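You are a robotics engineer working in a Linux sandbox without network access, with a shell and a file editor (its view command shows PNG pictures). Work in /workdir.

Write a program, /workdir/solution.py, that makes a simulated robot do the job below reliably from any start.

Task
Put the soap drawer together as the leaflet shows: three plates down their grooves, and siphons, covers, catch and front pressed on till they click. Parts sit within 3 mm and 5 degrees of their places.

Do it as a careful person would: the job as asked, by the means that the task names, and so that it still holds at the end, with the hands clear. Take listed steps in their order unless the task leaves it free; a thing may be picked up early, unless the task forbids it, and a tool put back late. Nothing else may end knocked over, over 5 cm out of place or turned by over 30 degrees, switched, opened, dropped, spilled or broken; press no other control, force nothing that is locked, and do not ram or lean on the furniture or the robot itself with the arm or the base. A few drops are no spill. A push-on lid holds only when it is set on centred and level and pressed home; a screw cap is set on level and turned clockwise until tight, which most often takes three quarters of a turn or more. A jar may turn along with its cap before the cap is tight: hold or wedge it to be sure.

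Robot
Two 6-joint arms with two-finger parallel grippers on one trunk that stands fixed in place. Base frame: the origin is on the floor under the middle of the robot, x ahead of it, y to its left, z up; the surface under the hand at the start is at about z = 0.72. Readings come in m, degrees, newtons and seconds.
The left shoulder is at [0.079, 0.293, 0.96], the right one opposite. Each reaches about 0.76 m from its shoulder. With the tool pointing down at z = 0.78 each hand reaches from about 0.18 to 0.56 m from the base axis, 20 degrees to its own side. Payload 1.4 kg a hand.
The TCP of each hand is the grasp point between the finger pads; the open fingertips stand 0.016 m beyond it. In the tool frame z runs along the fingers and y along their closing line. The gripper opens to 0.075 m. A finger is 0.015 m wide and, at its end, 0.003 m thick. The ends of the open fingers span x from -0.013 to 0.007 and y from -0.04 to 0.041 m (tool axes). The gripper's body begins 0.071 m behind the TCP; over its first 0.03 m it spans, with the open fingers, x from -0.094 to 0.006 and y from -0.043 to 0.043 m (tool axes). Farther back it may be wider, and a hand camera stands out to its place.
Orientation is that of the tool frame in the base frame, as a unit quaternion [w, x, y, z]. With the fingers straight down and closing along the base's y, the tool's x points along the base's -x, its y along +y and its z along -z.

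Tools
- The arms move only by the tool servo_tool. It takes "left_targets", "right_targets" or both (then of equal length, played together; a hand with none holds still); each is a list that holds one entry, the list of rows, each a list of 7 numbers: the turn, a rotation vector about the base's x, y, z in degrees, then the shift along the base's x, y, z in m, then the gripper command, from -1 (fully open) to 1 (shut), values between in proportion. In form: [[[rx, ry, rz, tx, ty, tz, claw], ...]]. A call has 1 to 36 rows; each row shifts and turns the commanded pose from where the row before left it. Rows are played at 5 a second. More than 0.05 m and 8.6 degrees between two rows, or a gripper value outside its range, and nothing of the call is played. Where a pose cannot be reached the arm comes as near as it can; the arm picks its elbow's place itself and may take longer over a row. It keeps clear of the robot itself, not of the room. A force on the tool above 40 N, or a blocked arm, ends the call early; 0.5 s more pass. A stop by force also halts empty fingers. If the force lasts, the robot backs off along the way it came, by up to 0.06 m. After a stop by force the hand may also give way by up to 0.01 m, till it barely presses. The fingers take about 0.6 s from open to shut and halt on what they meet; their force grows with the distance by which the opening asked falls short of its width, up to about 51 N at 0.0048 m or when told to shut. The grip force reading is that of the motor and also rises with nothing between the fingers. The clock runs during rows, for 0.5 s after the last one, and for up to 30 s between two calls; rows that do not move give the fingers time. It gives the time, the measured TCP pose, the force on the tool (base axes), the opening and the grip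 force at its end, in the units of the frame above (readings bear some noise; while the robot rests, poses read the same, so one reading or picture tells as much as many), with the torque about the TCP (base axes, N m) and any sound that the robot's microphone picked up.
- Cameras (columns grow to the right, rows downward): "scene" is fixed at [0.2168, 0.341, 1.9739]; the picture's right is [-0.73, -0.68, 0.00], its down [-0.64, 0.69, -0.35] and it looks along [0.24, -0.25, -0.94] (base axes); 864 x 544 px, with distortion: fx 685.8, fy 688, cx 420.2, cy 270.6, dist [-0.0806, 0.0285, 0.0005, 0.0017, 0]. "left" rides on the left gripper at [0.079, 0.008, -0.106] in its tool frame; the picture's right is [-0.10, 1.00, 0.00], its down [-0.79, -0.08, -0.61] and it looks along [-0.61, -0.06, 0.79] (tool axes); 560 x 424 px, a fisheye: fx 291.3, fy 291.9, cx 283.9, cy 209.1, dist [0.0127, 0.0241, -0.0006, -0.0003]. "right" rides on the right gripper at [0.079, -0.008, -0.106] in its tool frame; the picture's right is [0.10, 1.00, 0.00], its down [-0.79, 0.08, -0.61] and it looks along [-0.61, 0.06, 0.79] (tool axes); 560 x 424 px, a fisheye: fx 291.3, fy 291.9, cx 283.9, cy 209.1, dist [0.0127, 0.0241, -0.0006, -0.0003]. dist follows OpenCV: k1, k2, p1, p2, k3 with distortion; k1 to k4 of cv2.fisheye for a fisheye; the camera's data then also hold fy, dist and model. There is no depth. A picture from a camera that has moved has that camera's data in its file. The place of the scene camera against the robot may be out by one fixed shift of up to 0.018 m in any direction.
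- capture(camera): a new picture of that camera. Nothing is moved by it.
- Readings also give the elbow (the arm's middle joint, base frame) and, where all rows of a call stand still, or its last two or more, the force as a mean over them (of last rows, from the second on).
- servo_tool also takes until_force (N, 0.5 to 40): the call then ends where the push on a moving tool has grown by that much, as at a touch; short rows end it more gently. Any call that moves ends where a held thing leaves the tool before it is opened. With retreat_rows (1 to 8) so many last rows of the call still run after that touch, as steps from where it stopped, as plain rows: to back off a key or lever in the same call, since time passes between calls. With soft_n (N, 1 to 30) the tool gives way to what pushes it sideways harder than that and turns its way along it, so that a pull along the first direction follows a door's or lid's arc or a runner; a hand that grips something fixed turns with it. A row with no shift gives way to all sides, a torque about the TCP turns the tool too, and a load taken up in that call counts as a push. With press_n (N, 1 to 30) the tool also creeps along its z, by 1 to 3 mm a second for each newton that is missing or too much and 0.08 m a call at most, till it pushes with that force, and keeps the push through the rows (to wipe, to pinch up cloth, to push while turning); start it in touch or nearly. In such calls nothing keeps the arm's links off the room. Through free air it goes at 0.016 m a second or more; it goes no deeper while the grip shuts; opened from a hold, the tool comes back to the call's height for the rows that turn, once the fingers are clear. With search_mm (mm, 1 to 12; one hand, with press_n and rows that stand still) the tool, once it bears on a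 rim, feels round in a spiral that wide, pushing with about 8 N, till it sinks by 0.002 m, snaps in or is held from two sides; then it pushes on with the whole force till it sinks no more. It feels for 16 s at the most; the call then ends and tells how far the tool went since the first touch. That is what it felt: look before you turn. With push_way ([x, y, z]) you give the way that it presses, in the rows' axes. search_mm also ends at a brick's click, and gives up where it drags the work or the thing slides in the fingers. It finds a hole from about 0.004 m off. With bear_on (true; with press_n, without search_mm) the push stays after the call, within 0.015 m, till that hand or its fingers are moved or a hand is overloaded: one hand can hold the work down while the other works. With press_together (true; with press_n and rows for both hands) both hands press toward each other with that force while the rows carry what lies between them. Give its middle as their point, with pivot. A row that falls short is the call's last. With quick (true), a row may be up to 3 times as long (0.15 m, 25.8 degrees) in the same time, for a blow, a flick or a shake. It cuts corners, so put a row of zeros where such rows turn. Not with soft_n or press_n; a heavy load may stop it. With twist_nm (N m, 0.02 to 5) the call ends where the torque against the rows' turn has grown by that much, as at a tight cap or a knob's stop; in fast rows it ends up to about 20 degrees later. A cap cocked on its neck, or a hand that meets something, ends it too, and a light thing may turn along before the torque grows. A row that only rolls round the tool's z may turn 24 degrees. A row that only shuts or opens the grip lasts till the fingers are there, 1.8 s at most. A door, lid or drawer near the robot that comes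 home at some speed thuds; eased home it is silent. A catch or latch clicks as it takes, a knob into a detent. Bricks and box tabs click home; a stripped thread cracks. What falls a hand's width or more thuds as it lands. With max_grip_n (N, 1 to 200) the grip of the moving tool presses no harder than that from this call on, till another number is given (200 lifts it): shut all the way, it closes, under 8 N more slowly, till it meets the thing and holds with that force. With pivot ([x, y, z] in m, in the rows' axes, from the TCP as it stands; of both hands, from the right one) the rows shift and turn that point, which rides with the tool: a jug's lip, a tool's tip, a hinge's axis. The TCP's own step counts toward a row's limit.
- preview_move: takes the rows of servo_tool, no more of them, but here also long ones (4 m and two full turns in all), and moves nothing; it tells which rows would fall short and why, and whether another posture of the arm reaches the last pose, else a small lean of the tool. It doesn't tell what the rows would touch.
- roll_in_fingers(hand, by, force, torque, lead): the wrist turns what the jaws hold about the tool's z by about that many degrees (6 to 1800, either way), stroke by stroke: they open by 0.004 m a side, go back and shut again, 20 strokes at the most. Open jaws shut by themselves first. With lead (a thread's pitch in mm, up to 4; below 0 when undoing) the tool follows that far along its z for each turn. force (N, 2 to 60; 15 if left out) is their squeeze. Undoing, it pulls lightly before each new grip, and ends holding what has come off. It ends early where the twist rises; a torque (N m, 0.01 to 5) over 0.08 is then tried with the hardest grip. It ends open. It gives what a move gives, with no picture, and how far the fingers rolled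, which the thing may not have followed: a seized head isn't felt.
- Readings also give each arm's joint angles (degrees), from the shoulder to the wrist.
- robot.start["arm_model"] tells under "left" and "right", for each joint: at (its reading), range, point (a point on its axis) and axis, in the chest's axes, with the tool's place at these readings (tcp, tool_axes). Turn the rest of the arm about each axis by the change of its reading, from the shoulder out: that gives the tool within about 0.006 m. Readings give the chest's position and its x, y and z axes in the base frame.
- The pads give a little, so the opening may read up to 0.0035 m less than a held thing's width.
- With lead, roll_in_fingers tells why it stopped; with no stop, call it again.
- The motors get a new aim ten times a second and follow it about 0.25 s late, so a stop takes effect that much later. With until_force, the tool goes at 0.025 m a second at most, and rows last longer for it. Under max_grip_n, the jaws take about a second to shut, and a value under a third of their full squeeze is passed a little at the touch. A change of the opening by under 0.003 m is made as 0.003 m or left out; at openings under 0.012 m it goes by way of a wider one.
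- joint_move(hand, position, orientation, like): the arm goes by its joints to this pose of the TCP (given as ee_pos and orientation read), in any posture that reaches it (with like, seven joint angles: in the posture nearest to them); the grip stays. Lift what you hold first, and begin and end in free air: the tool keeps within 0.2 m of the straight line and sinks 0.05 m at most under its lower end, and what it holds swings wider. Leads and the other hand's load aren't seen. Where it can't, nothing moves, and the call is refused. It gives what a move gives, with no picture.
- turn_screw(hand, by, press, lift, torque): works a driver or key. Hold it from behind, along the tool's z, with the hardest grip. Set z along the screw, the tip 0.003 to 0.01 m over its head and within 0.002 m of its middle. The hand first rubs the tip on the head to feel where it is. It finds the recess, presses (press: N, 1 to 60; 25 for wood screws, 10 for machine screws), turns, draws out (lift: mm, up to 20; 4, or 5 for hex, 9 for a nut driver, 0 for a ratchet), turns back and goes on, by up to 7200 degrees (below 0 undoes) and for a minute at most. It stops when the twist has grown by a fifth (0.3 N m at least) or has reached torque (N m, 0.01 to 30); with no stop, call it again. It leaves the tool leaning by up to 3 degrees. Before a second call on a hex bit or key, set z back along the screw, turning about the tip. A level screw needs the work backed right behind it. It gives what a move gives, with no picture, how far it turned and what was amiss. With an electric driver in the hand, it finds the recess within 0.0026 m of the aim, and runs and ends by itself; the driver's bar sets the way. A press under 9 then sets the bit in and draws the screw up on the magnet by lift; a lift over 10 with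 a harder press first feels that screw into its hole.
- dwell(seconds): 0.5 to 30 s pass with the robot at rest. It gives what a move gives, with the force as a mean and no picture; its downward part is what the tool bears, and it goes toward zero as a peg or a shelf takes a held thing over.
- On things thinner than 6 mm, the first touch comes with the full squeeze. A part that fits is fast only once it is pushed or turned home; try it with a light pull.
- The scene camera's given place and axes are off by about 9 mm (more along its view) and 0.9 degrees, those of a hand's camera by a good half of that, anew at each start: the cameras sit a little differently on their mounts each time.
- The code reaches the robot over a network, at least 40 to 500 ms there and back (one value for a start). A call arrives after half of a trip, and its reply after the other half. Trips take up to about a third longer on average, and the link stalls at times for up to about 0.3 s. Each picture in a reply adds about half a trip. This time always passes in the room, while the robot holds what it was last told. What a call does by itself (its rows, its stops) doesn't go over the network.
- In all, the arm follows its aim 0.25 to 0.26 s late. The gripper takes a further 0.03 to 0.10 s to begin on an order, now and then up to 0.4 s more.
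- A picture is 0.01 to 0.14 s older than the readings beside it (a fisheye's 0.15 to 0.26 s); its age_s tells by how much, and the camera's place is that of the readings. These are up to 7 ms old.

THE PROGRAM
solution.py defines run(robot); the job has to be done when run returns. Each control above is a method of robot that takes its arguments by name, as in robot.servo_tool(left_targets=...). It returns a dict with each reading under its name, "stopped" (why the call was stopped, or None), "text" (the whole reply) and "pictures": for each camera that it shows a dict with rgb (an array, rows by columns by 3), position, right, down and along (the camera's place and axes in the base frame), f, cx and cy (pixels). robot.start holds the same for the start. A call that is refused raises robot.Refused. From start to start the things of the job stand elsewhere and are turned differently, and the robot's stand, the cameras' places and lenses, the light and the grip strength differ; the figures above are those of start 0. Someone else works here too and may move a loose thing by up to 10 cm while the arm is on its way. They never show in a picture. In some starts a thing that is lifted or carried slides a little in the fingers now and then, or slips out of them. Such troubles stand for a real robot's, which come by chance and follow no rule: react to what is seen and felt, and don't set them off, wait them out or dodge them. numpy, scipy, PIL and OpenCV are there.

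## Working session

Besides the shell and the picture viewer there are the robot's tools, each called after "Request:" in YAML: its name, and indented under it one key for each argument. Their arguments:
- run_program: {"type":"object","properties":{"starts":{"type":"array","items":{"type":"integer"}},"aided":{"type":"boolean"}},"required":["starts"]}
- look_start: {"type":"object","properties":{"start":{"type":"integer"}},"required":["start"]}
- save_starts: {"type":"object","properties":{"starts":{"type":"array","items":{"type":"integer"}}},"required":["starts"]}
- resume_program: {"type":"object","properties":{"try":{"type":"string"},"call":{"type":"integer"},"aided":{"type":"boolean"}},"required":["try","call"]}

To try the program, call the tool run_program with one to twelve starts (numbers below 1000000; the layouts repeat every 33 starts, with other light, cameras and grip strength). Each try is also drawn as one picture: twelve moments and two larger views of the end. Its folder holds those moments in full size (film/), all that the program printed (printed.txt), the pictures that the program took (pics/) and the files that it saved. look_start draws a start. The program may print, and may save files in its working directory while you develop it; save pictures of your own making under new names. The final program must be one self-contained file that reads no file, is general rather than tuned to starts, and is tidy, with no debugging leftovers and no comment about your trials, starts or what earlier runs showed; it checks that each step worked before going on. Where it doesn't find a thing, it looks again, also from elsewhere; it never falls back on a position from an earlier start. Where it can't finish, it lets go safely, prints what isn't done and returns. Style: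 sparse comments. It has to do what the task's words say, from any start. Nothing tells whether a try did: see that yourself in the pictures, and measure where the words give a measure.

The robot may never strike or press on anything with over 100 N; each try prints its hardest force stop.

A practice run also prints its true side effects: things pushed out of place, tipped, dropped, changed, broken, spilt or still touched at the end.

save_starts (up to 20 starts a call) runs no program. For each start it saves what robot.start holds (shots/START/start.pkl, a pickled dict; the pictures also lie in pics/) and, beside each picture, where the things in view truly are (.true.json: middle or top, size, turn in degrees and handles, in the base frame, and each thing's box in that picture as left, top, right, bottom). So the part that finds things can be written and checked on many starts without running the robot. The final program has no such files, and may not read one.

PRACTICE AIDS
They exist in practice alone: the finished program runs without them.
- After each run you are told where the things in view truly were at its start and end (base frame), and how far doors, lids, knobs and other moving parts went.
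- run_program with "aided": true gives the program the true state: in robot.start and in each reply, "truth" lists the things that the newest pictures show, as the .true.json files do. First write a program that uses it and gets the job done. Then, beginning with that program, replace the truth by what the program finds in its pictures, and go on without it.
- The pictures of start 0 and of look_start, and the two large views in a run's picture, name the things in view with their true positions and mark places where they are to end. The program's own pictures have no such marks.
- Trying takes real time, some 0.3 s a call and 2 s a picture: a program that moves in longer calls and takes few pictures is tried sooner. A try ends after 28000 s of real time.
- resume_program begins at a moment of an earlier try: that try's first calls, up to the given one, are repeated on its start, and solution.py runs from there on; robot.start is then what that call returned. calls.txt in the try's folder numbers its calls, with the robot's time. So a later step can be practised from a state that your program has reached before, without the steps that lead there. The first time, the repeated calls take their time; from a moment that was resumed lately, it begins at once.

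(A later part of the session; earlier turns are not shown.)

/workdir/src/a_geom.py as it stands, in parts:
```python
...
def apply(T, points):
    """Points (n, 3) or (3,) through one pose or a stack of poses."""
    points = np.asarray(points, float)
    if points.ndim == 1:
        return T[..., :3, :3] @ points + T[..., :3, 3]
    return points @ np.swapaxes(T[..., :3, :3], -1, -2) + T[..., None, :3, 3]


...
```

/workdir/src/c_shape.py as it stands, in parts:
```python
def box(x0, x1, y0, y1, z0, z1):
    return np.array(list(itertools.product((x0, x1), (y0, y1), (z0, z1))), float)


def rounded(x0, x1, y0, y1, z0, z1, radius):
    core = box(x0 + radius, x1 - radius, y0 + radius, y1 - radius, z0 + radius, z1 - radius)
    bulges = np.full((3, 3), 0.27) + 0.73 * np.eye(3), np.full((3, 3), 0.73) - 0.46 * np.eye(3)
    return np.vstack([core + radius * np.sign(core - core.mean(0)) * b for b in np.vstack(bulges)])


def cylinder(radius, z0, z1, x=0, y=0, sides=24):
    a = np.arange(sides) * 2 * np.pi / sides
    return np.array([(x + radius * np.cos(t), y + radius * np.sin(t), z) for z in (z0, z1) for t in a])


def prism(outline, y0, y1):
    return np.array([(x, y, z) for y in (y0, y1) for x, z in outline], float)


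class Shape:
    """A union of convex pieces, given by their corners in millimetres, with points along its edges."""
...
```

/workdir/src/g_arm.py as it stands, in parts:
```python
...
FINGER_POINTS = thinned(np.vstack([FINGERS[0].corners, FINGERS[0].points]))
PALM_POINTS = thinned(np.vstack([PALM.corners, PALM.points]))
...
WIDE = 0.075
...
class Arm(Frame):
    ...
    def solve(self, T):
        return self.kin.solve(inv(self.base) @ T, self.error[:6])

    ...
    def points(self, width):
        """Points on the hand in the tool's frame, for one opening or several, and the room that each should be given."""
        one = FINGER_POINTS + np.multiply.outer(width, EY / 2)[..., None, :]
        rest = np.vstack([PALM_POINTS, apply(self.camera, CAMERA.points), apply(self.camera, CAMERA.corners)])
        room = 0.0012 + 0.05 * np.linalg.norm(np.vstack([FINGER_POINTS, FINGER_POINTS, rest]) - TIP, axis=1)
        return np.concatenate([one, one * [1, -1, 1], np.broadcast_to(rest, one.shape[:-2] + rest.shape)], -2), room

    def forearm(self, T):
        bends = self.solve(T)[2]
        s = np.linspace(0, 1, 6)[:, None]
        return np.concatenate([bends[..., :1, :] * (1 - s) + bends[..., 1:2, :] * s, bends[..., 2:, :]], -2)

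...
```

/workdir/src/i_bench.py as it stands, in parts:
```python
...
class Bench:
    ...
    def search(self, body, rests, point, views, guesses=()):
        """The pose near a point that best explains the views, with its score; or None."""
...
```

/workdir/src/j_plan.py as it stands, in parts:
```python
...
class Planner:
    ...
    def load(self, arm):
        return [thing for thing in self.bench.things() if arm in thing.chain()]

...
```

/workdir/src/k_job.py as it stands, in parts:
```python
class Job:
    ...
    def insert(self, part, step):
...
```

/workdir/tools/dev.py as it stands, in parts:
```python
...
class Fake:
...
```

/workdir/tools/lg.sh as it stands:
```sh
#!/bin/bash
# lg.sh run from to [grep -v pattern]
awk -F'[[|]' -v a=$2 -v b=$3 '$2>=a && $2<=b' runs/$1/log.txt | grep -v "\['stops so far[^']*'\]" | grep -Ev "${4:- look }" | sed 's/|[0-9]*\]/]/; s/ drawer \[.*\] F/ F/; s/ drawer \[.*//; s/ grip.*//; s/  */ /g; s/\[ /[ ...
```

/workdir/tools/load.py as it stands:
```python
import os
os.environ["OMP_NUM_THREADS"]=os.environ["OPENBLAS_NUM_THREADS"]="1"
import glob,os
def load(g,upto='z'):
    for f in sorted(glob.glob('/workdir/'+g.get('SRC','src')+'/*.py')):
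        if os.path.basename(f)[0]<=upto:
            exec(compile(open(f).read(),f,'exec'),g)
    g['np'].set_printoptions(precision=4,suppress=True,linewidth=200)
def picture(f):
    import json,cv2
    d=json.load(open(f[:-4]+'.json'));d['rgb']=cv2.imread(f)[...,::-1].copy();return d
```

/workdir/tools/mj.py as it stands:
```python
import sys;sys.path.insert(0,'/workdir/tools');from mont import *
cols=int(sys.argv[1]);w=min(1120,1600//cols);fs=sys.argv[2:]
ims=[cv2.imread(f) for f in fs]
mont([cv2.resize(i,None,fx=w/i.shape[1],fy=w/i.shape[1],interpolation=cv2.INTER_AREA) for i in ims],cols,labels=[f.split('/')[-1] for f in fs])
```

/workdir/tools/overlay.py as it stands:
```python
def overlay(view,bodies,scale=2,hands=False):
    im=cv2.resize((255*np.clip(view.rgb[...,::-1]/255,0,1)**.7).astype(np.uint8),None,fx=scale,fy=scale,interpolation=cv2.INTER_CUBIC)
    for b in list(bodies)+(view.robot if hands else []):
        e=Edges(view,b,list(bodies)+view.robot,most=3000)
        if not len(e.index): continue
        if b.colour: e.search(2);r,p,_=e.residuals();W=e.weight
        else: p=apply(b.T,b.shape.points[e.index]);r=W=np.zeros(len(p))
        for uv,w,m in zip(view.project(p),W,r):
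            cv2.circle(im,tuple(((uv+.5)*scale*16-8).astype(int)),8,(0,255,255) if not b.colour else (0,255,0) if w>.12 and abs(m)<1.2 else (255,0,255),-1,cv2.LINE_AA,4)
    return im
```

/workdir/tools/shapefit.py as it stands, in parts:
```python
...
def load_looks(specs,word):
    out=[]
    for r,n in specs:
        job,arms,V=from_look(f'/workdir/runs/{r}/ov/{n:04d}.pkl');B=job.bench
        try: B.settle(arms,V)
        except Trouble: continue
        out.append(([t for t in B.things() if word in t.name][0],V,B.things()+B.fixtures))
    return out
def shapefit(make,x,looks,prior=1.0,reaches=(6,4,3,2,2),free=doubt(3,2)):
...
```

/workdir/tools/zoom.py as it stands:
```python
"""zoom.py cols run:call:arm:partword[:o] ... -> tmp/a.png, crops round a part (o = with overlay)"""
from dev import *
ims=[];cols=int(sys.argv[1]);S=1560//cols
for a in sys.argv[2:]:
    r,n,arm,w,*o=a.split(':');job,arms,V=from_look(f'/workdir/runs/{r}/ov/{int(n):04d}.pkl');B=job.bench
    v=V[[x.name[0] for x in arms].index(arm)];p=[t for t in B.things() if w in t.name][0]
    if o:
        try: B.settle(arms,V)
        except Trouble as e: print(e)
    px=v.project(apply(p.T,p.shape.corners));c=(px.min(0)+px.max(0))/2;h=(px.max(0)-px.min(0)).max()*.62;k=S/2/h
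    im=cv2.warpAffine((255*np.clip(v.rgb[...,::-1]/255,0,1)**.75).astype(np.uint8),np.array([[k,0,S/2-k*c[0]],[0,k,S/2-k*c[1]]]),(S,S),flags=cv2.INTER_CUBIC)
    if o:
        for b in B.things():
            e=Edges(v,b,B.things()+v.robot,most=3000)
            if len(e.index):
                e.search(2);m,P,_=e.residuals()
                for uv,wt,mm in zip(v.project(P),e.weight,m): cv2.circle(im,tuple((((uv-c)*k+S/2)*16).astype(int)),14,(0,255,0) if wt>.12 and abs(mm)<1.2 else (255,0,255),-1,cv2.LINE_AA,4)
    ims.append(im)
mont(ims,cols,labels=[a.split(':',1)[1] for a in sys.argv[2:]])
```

View /workdir/tmp/a.png

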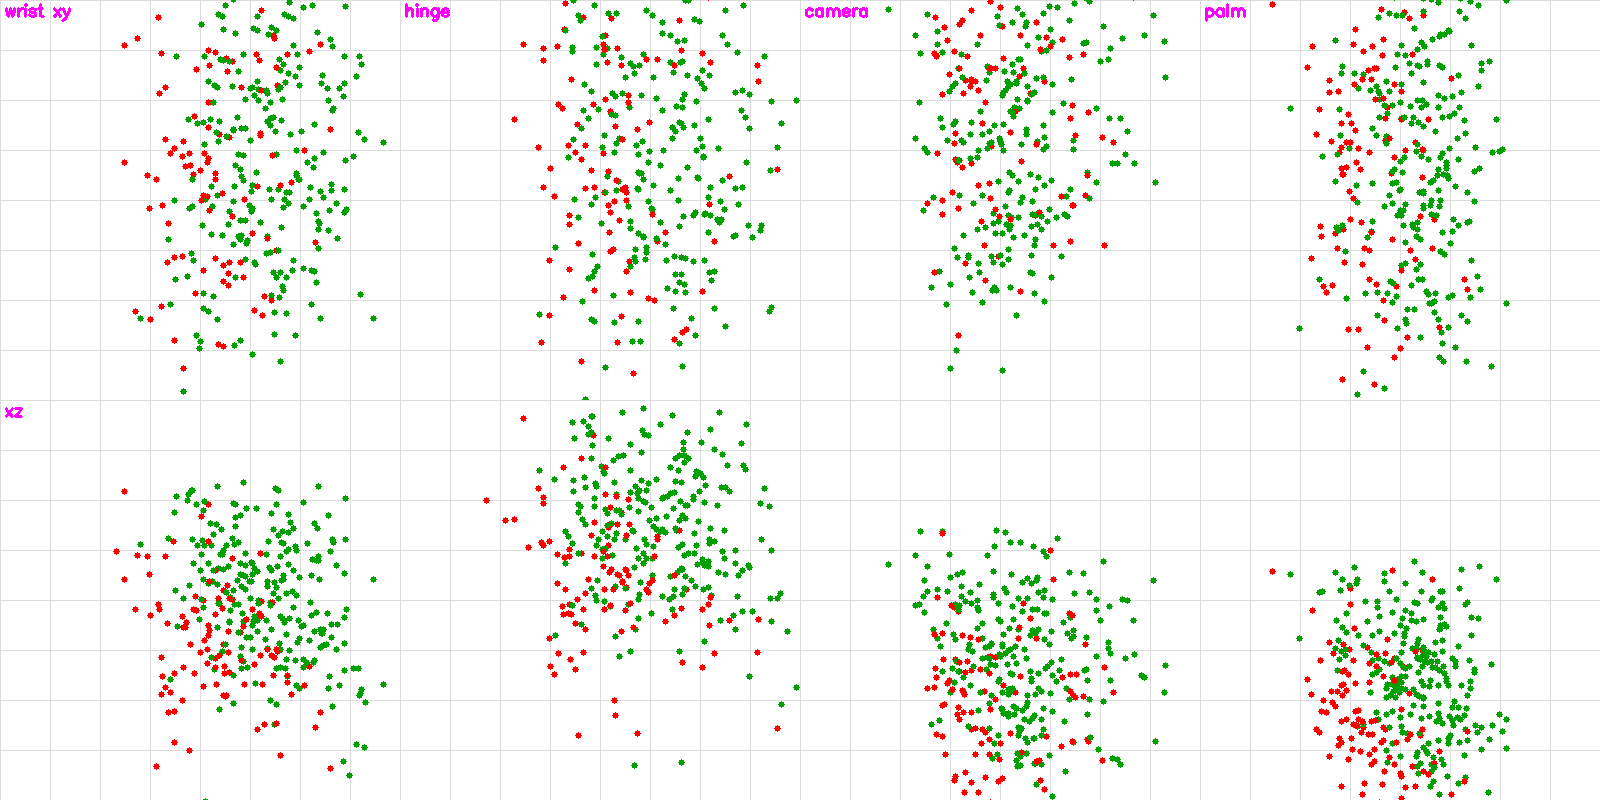

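```bash
cd /workdir && cat > /tmp/t.py <<'EOF'
import sys;sys.path.insert(0,'/workdir/tools')
from dev import *
import re
from scipy.optimize import differential_evolution
st,out=pickle.load(open('/workdir/runs/012_start3/guard.pkl','rb'));job=Job(Fake(st));A={a.name:a for a in job.arms}
print(A['left'].kin.point.round(3).tolist(),A['left'].kin.range.tolist())
def short(t): m=re.search(r'short by ([\d.]+) m and ([\d.]+)',t);return (float(m[1])*1e3,float(m[2])) if m else (0,0)
D=[(A[n],T,'body' in t,short(t),'another' in t) for tag,n,T,O,t in out if 'at its end' not in t and 'other arm' not in t]
k=2*len(FINGER_POINTS);k2=k+len(PALM_POINTS)
P=np.array([np.vstack([apply(T,a.points(WIDE)[0]),a.forearm(T)])*[1,a.side,1] for a,T,*_ in D]).astype(np.float32)*1e3;y=np.array([d[2] for d in D])
grp=np.r_[np.zeros(k),np.ones(k2-k),np.full(P.shape[1]-k2-7,2),np.full(7,3)].astype(int)
def dist(x):
    r=np.array([0,x[2],x[3],x[4]])[grp];a,b=P[...,0]-x[0],P[...,2]-x[1]
    d1=np.where((a>0)&(b>0),np.hypot(a,b),np.maximum(a,b))-r
    d2=np.maximum(np.hypot(P[...,0]-60,P[...,1]-300)-x[5],P[...,2]-x[6])-r
    return d1.min(1),d2.min(1),grp[d1.argmin(1)]
def loss(x): d=np.minimum(*dist(x)[:2]);return np.mean(1/(1+np.exp(np.clip(np.where(y,-d,d)/3,-30,30))))
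r=differential_evolution(loss,[(80,250),(700,1000),(-40,60),(-80,60),(0,90),(20,150),(900,1200)],maxiter=40,popsize=10,seed=0,polish=False);print(r.x.round(),r.fun)
d1,d2,g=dist(r.x);d=np.minimum(d1,d2)
for i in np.flatnonzero((d<0)!=y):
  if abs(d[i])>5: print(y[i],round(d1[i]),round(d2[i]),g[i],D[i][3:],D[i][0].solve(D[i][1])[0].round(),(D[i][1][:3,3]*1e3).round(),P[i,:,2].min().round())
EOF
python3 /tmp/t.py
```

```text
[[0.06, 0.3, 0.919], [0.077, 0.311, 0.96], [0.094, 0.324, 1.223], [0.3, 0.468, 1.236], [0.333, 0.491, 1.163], [0.3, 0.468, 1.127]] [[-148.0, 173.0], [-88.0, 118.0], [2.0, 175.0], [-88.0, 88.0], [2.0, 178.0], [-118.0, 118.0]]
[168. 861.  16. -20.  55.  71. 953.] 0.06989989665249026
True 43 119 0 ((243.0, 75.0), True) [ 72.   3. 127.  26. 119. -39.] [254.  35. 909.] 872.0
False -23 122 1 ((0, 0), False) [ 64.  70.  93.  78. 133.   2.] [252. 165. 776.] 693.0
True 46 83 1 ((188.0, 26.0), True) [ 46.  -0. 137.  37. 115.  48.] [249. 163. 847.] 823.0
True 18 37 3 ((152.0, 37.0), True) [ 44.  26. 160. -60. 113. -16.] [348. 131. 783.] 752.0
True 65 28 0 ((168.0, 58.0), True) [  66.  -26.  133.   72.   91. -110.] [170. 155. 942.] 926.0
True 54 77 0 ((238.0, 52.0), True) [ 57.  -5. 122.  41.  82.   2.] [200.  41. 927.] 904.0
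True 55 150 0 ((383.0, 84.0), True) [ 65.   6. 117.  19.  75. -11.] [197. -77. 930.] 909.0
True 17 135 0 ((426.0, 101.0), True) [ 67.  31.  99.  24.  82. -39.] [ 244. -120.  843.] 818.0
True 36 37 1 ((284.0, 76.0), True) [ 61. -38. 162.  -7.  92.  -9.] [211.  57. 930.] 887.0
True 63 121 1 ((278.0, 68.0), True) [ 74.  13. 120.  31. 155.   5.] [287.  52. 942.] 899.0
True 26 108 1 ((445.0, 61.0), True) [ 61.  20. 121.  -5.  78.  36.] [ 219. -119.  863.] 827.0
False -8 144 1 ((0, 0), False) [ 77.  71.  32.  80. 125.  23.] [ 245. -139.  829.] 793.0
True 49 58 0 ((242.0, 47.0), True) [ 43. -10. 141.  19.  81.  10.] [242.  83. 879.] 853.0
True 71 92 1 ((425.0, 96.0), True) [ 50.  17. 135. -41.  57. -14.] [ 286. -101.  906.] 835.0
True 18 62 1 ((296.0, 46.0), True) [ 38.   2. 152. -24.  63.  37.] [261.  17. 870.] 830.0
True 29 85 1 ((201.0, 24.0), True) [ 39.   8. 135.  35.  90.  40.] [220. 134. 820.] 802.0
True 51 118 0 ((303.0, 80.0), True) [ 49.   4. 129.   4.  48. -35.] [235. -46. 919.] 890.0
True 39 62 1 ((256.0, 52.0), True) [ 61. -17. 147.  13. 129.  22.] [ 271. -112.  908.] 884.0
True 19 124 1 ((402.0, 71.0), True) [ 58.  35. 107.  15.  82.  -1.] [260.  70. 782.] 760.0
True 26 100 0 ((320.0, 100.0), True) [ 76.  -0. 139.   5. 120. -47.] [245. -14. 901.] 860.0
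True 11 38 0 ((164.0, 42.0), True) [ 54.  -2. 127.  52.  99.  -0.] [ 208. -140.  892.] 870.0
False -5 143 1 ((0, 0), False) [ 64.  70.  43.  71. 112.  41.] [294. 106. 770.] 741.0
True 5 84 0 ((302.0, 64.0), True) [ 41.  16. 141. -10.  22.  14.] [169.   1. 881.] 838.0
True 26 119 0 ((477.0, 103.0), True) [ 66.  33. 108.   1.  89. -31.] [275. 130. 813.] 785.0
True 10 109 1 ((502.0, 85.0), True) [ 52.  55. 127. -73.  55.  28.] [257. 138. 769.] 703.0
True 89 91 1 ((182.0, 70.0), True) [ 70. -12. 128.  59. 120. -86.] [ 252. -134.  967.] 947.0
True 77 91 1 ((288.0, 63.0), True) [ 58. -16. 139.   8. 102.  -1.] [270. -37. 943.] 922.0
True 67 56 1 ((415.0, 111.0), True) [ 65.   9. 148. -51. 105. -50.] [307.  49. 928.] 888.0
True 70 72 1 ((256.0, 38.0), True) [ 50. -25. 150.   9. 103.  42.] [258. -78. 919.] 889.0
```

```bash
cd /workdir && sed -i "s/and 'other arm' not in t\]/and 'other arm' not in t and short(t)[0]<130]/; s/maxiter=40/maxiter=70/" /tmp/t.py && python3 /tmp/t.py | tail -n +2
```

```text
[164. 854.  13. -69.  25.  77. 965.] 0.015364573305275313
False -16 117 1 ((0, 0), False) [ 64.  70.  93.  78. 133.   2.] [252. 165. 776.] 693.0
```

```bash
cd /workdir && W=250 tools/lg.sh 011_start3 333 352 'xxx' | grep look;  awk -F'[[|]' '$2>=342 && $2<=352' runs/011_start3/log.txt | grep watch | sed 's/.*drawer//' | cut -c1-60; python3 tools/mj.py 3 runs/011_start3/ov/034{2,5,8}_left.jpg
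```

```text
[334] look left moved [-0.2 -2.4 0.5] [-0.1 -0.4 -0.3] boar:0.58/108 draw:0.69/325 comb:0.50/92 divi:0.64/70 gate:0.65/71 siph:0.61/54 siph:0.84/111 cove:0.76/275 cove:0.76/229 catc:0.97/98 0.3s
[337] look left moved [0.2 1.4 -0.5] [0.4 0.2 0.3] boar:0.69/133 siph:0.90/129 cove:0.81/275 cove:0.82/239 0.2s
[342] look left moved [0.9 -0.4 0.3] [-0.6 -1. -0.1] boar:0.54/70 draw:0.68/50 siph:0.92/116 cove:0.77/260 cove:0.88/179 catc:0.97/35 0.2s
[345] look left moved [-0.1 -0.4 -0.2] [0.2 -0.1 -0.1] boar:0.63/52 draw:0.66/58 siph:0.92/117 cove:0.77/260 cove:0.88/194 catc:0.97/33 0.2s
[348] look left moved [-0.6 0.3 0.3] [-0.1 0.1 0.] boar:0.56/59 draw:0.69/55 siph:0.88/112 cove:0.69/241 cove:0.95/86 catc:0.98/44 0.2s
[352] look left moved [0.8 -0.7 -0.6] [0. -0.2 0.] boar:0.60/53 draw:0.80/61 siph:0.73/51 cove:0.76/261 cove:0.80/267 catc:0.97/33 0.2s
 [-293.7  -52.7   -8.6] [ 0.2 -0.8 87.9]
 [-293.6  -52.7   -8.6] [ 0.2 -0.8 87.9]
 [-293.4  -53.    -8.7] [ 0.2 -0.8 88. ]
 [-293.4  -53.2   -8.7] [ 0.2 -0.8 88. ] F[ 1.4 -0.4 -1.4] g
```

View /workdir/tmp/a.png

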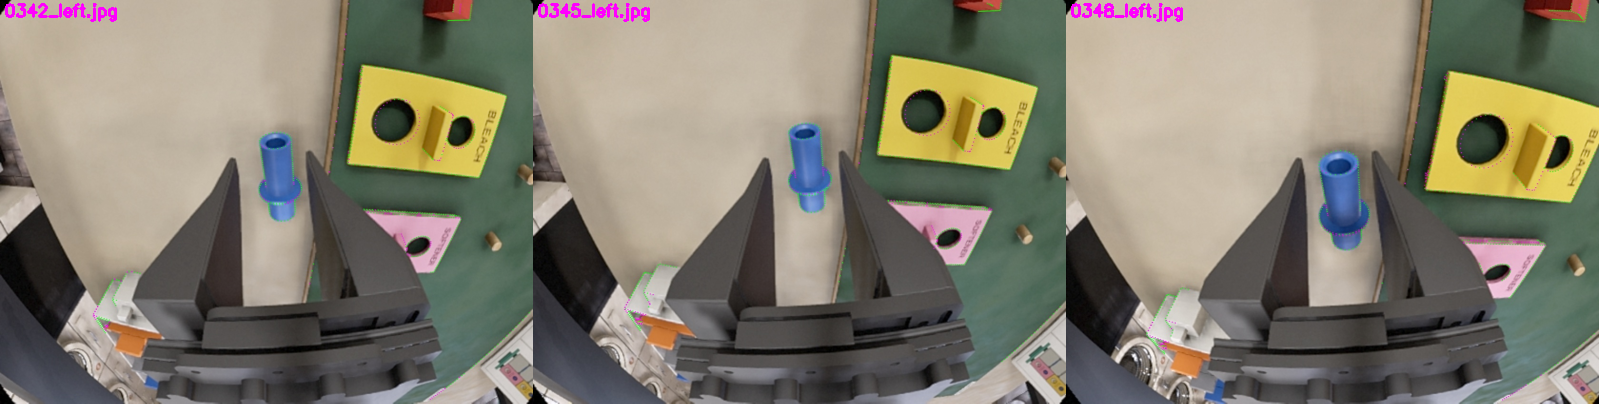

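```bash
cd /workdir && cat > /tmp/t.py <<'EOF'
import sys;sys.path.insert(0,'/workdir/tools')
from shapefit import *
A,Z='011_start3','011_start0'
def cover(x):
    L,W,t0,t1,tw,th,l,y1,y2,h1,r1,h2,r2,z=x
    return Shape([box(-L,L,-W,W,z,8.8), rounded(t0,t1,-tw,tw,7,th,1)]+[np.vstack([box(-l,l,23*s,y1*s,2.5,z),box(-l,l,23*s,y2*s,0,z)]) for s in (-1,1)],holes=[(h1,8.8,r1),(h2,8.8,r2)])
shapefit(cover,[46,27.5,-4,1,13,25,45,25.6,23.8,20,10,-22,13,6.3],load_looks([(A,n) for n in (477,484,488,492,524,532)],'yellow')+load_looks([(A,n) for n in (582,589,593,601,634,646)],'pink'),reaches=(3,3,2,2))
shapefit(lambda x:Shape([np.vstack([cylinder(x[0], 0, x[1]), cylinder(x[2], 0, x[3])]),np.vstack([cylinder(x[4],x[5]-.6,x[5]+.6), cylinder(8,x[5]-2,x[5]+2)])],1.5),[8.5,55,7,56.5,13.1,35],load_looks([(A,n) for n in (271,275,283)]+[(Z,n) for n in (420,476,480)],'back')+load_looks([(A,n) for n in (360,364,394,398)],'front s'),reaches=(3,2,2))
shapefit(lambda x:Shape([prism([(x[0], 0), (-x[0], 0), (-x[0], x[1]), (x[2], x[1]), (x[0],x[3])], -x[4],x[4])], 1),[7.3,31,-3.8,22.2,9.35],load_looks([(A,n) for n in (705,709,713,730,738,774)],'catch'),reaches=(3,2,2))
def front(x):
    pieces = [rounded(-x[0],x[0],-x[1],x[1],0,x[2],2), rounded(x[3],x[4],-x[5],x[5],x[12],x[6],1.2), box(x[3]+1,-x[0],-x[5],x[5],x[12],5)]
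    for y,s in itertools.product((-42,42),(-1,1)): pieces+=[box(x[0],x[7],y+9*s,y+x[8]*s,x[13],x[9]),box(x[10],x[7],y+x[11]*s,y+x[8]*s,x[13],x[9])]
    return Shape(pieces,2.5)
shapefit(front,[5,76,68,-17,-12,40,24,12,12,46,9,3.6,0,0],load_looks([(A,n) for n in (803,807,819,843,863,147,151)]+[(Z,n) for n in (170,344,348)],'teal'),reaches=(3,2,2))
EOF
python3 /tmp/t.py; cd tools;  python3 zoom.py 4 011_start3:484:r:yellow:o 011_start3:484:l:yellow:o 011_start3:589:r:pink:o 011_start3:709:r:catch:o 011_start3:275:r:back:o 011_start3:803:l:teal:o 011_start3:885:l:teal:o 011_start3:774:l:catch:o
```

```text
[ 45.78  27.49  -3.77   1.41  12.92  24.71  44.06  25.99  24.03  19.99   9.94 -23.92  12.92   5.22] +- [0.04 0.04 0.22 0.67 0.13 0.29 0.3  0.05 0.66 0.06 0.04 0.07 0.04 0.08] share 0.82
[ 8.61 55.22  7.09 56.99 13.09 34.14] +- [0.03 0.23 0.11 0.2  0.05 0.16] share 0.76
[ 7.5  31.4  -4.08 21.47  9.48] +- [0.06 0.38 0.18 0.35 0.04] share 0.81
[  4.74  76.06  67.93 -16.53 -12.94  39.8   24.09  12.09  12.06  46.08   9.17   3.59  -0.09   0.08] +- [0.07 0.05 0.11 0.09 0.35 0.13 0.69 0.07 0.04 0.15 0.13 0.06 0.12 0.12] share 0.82
```

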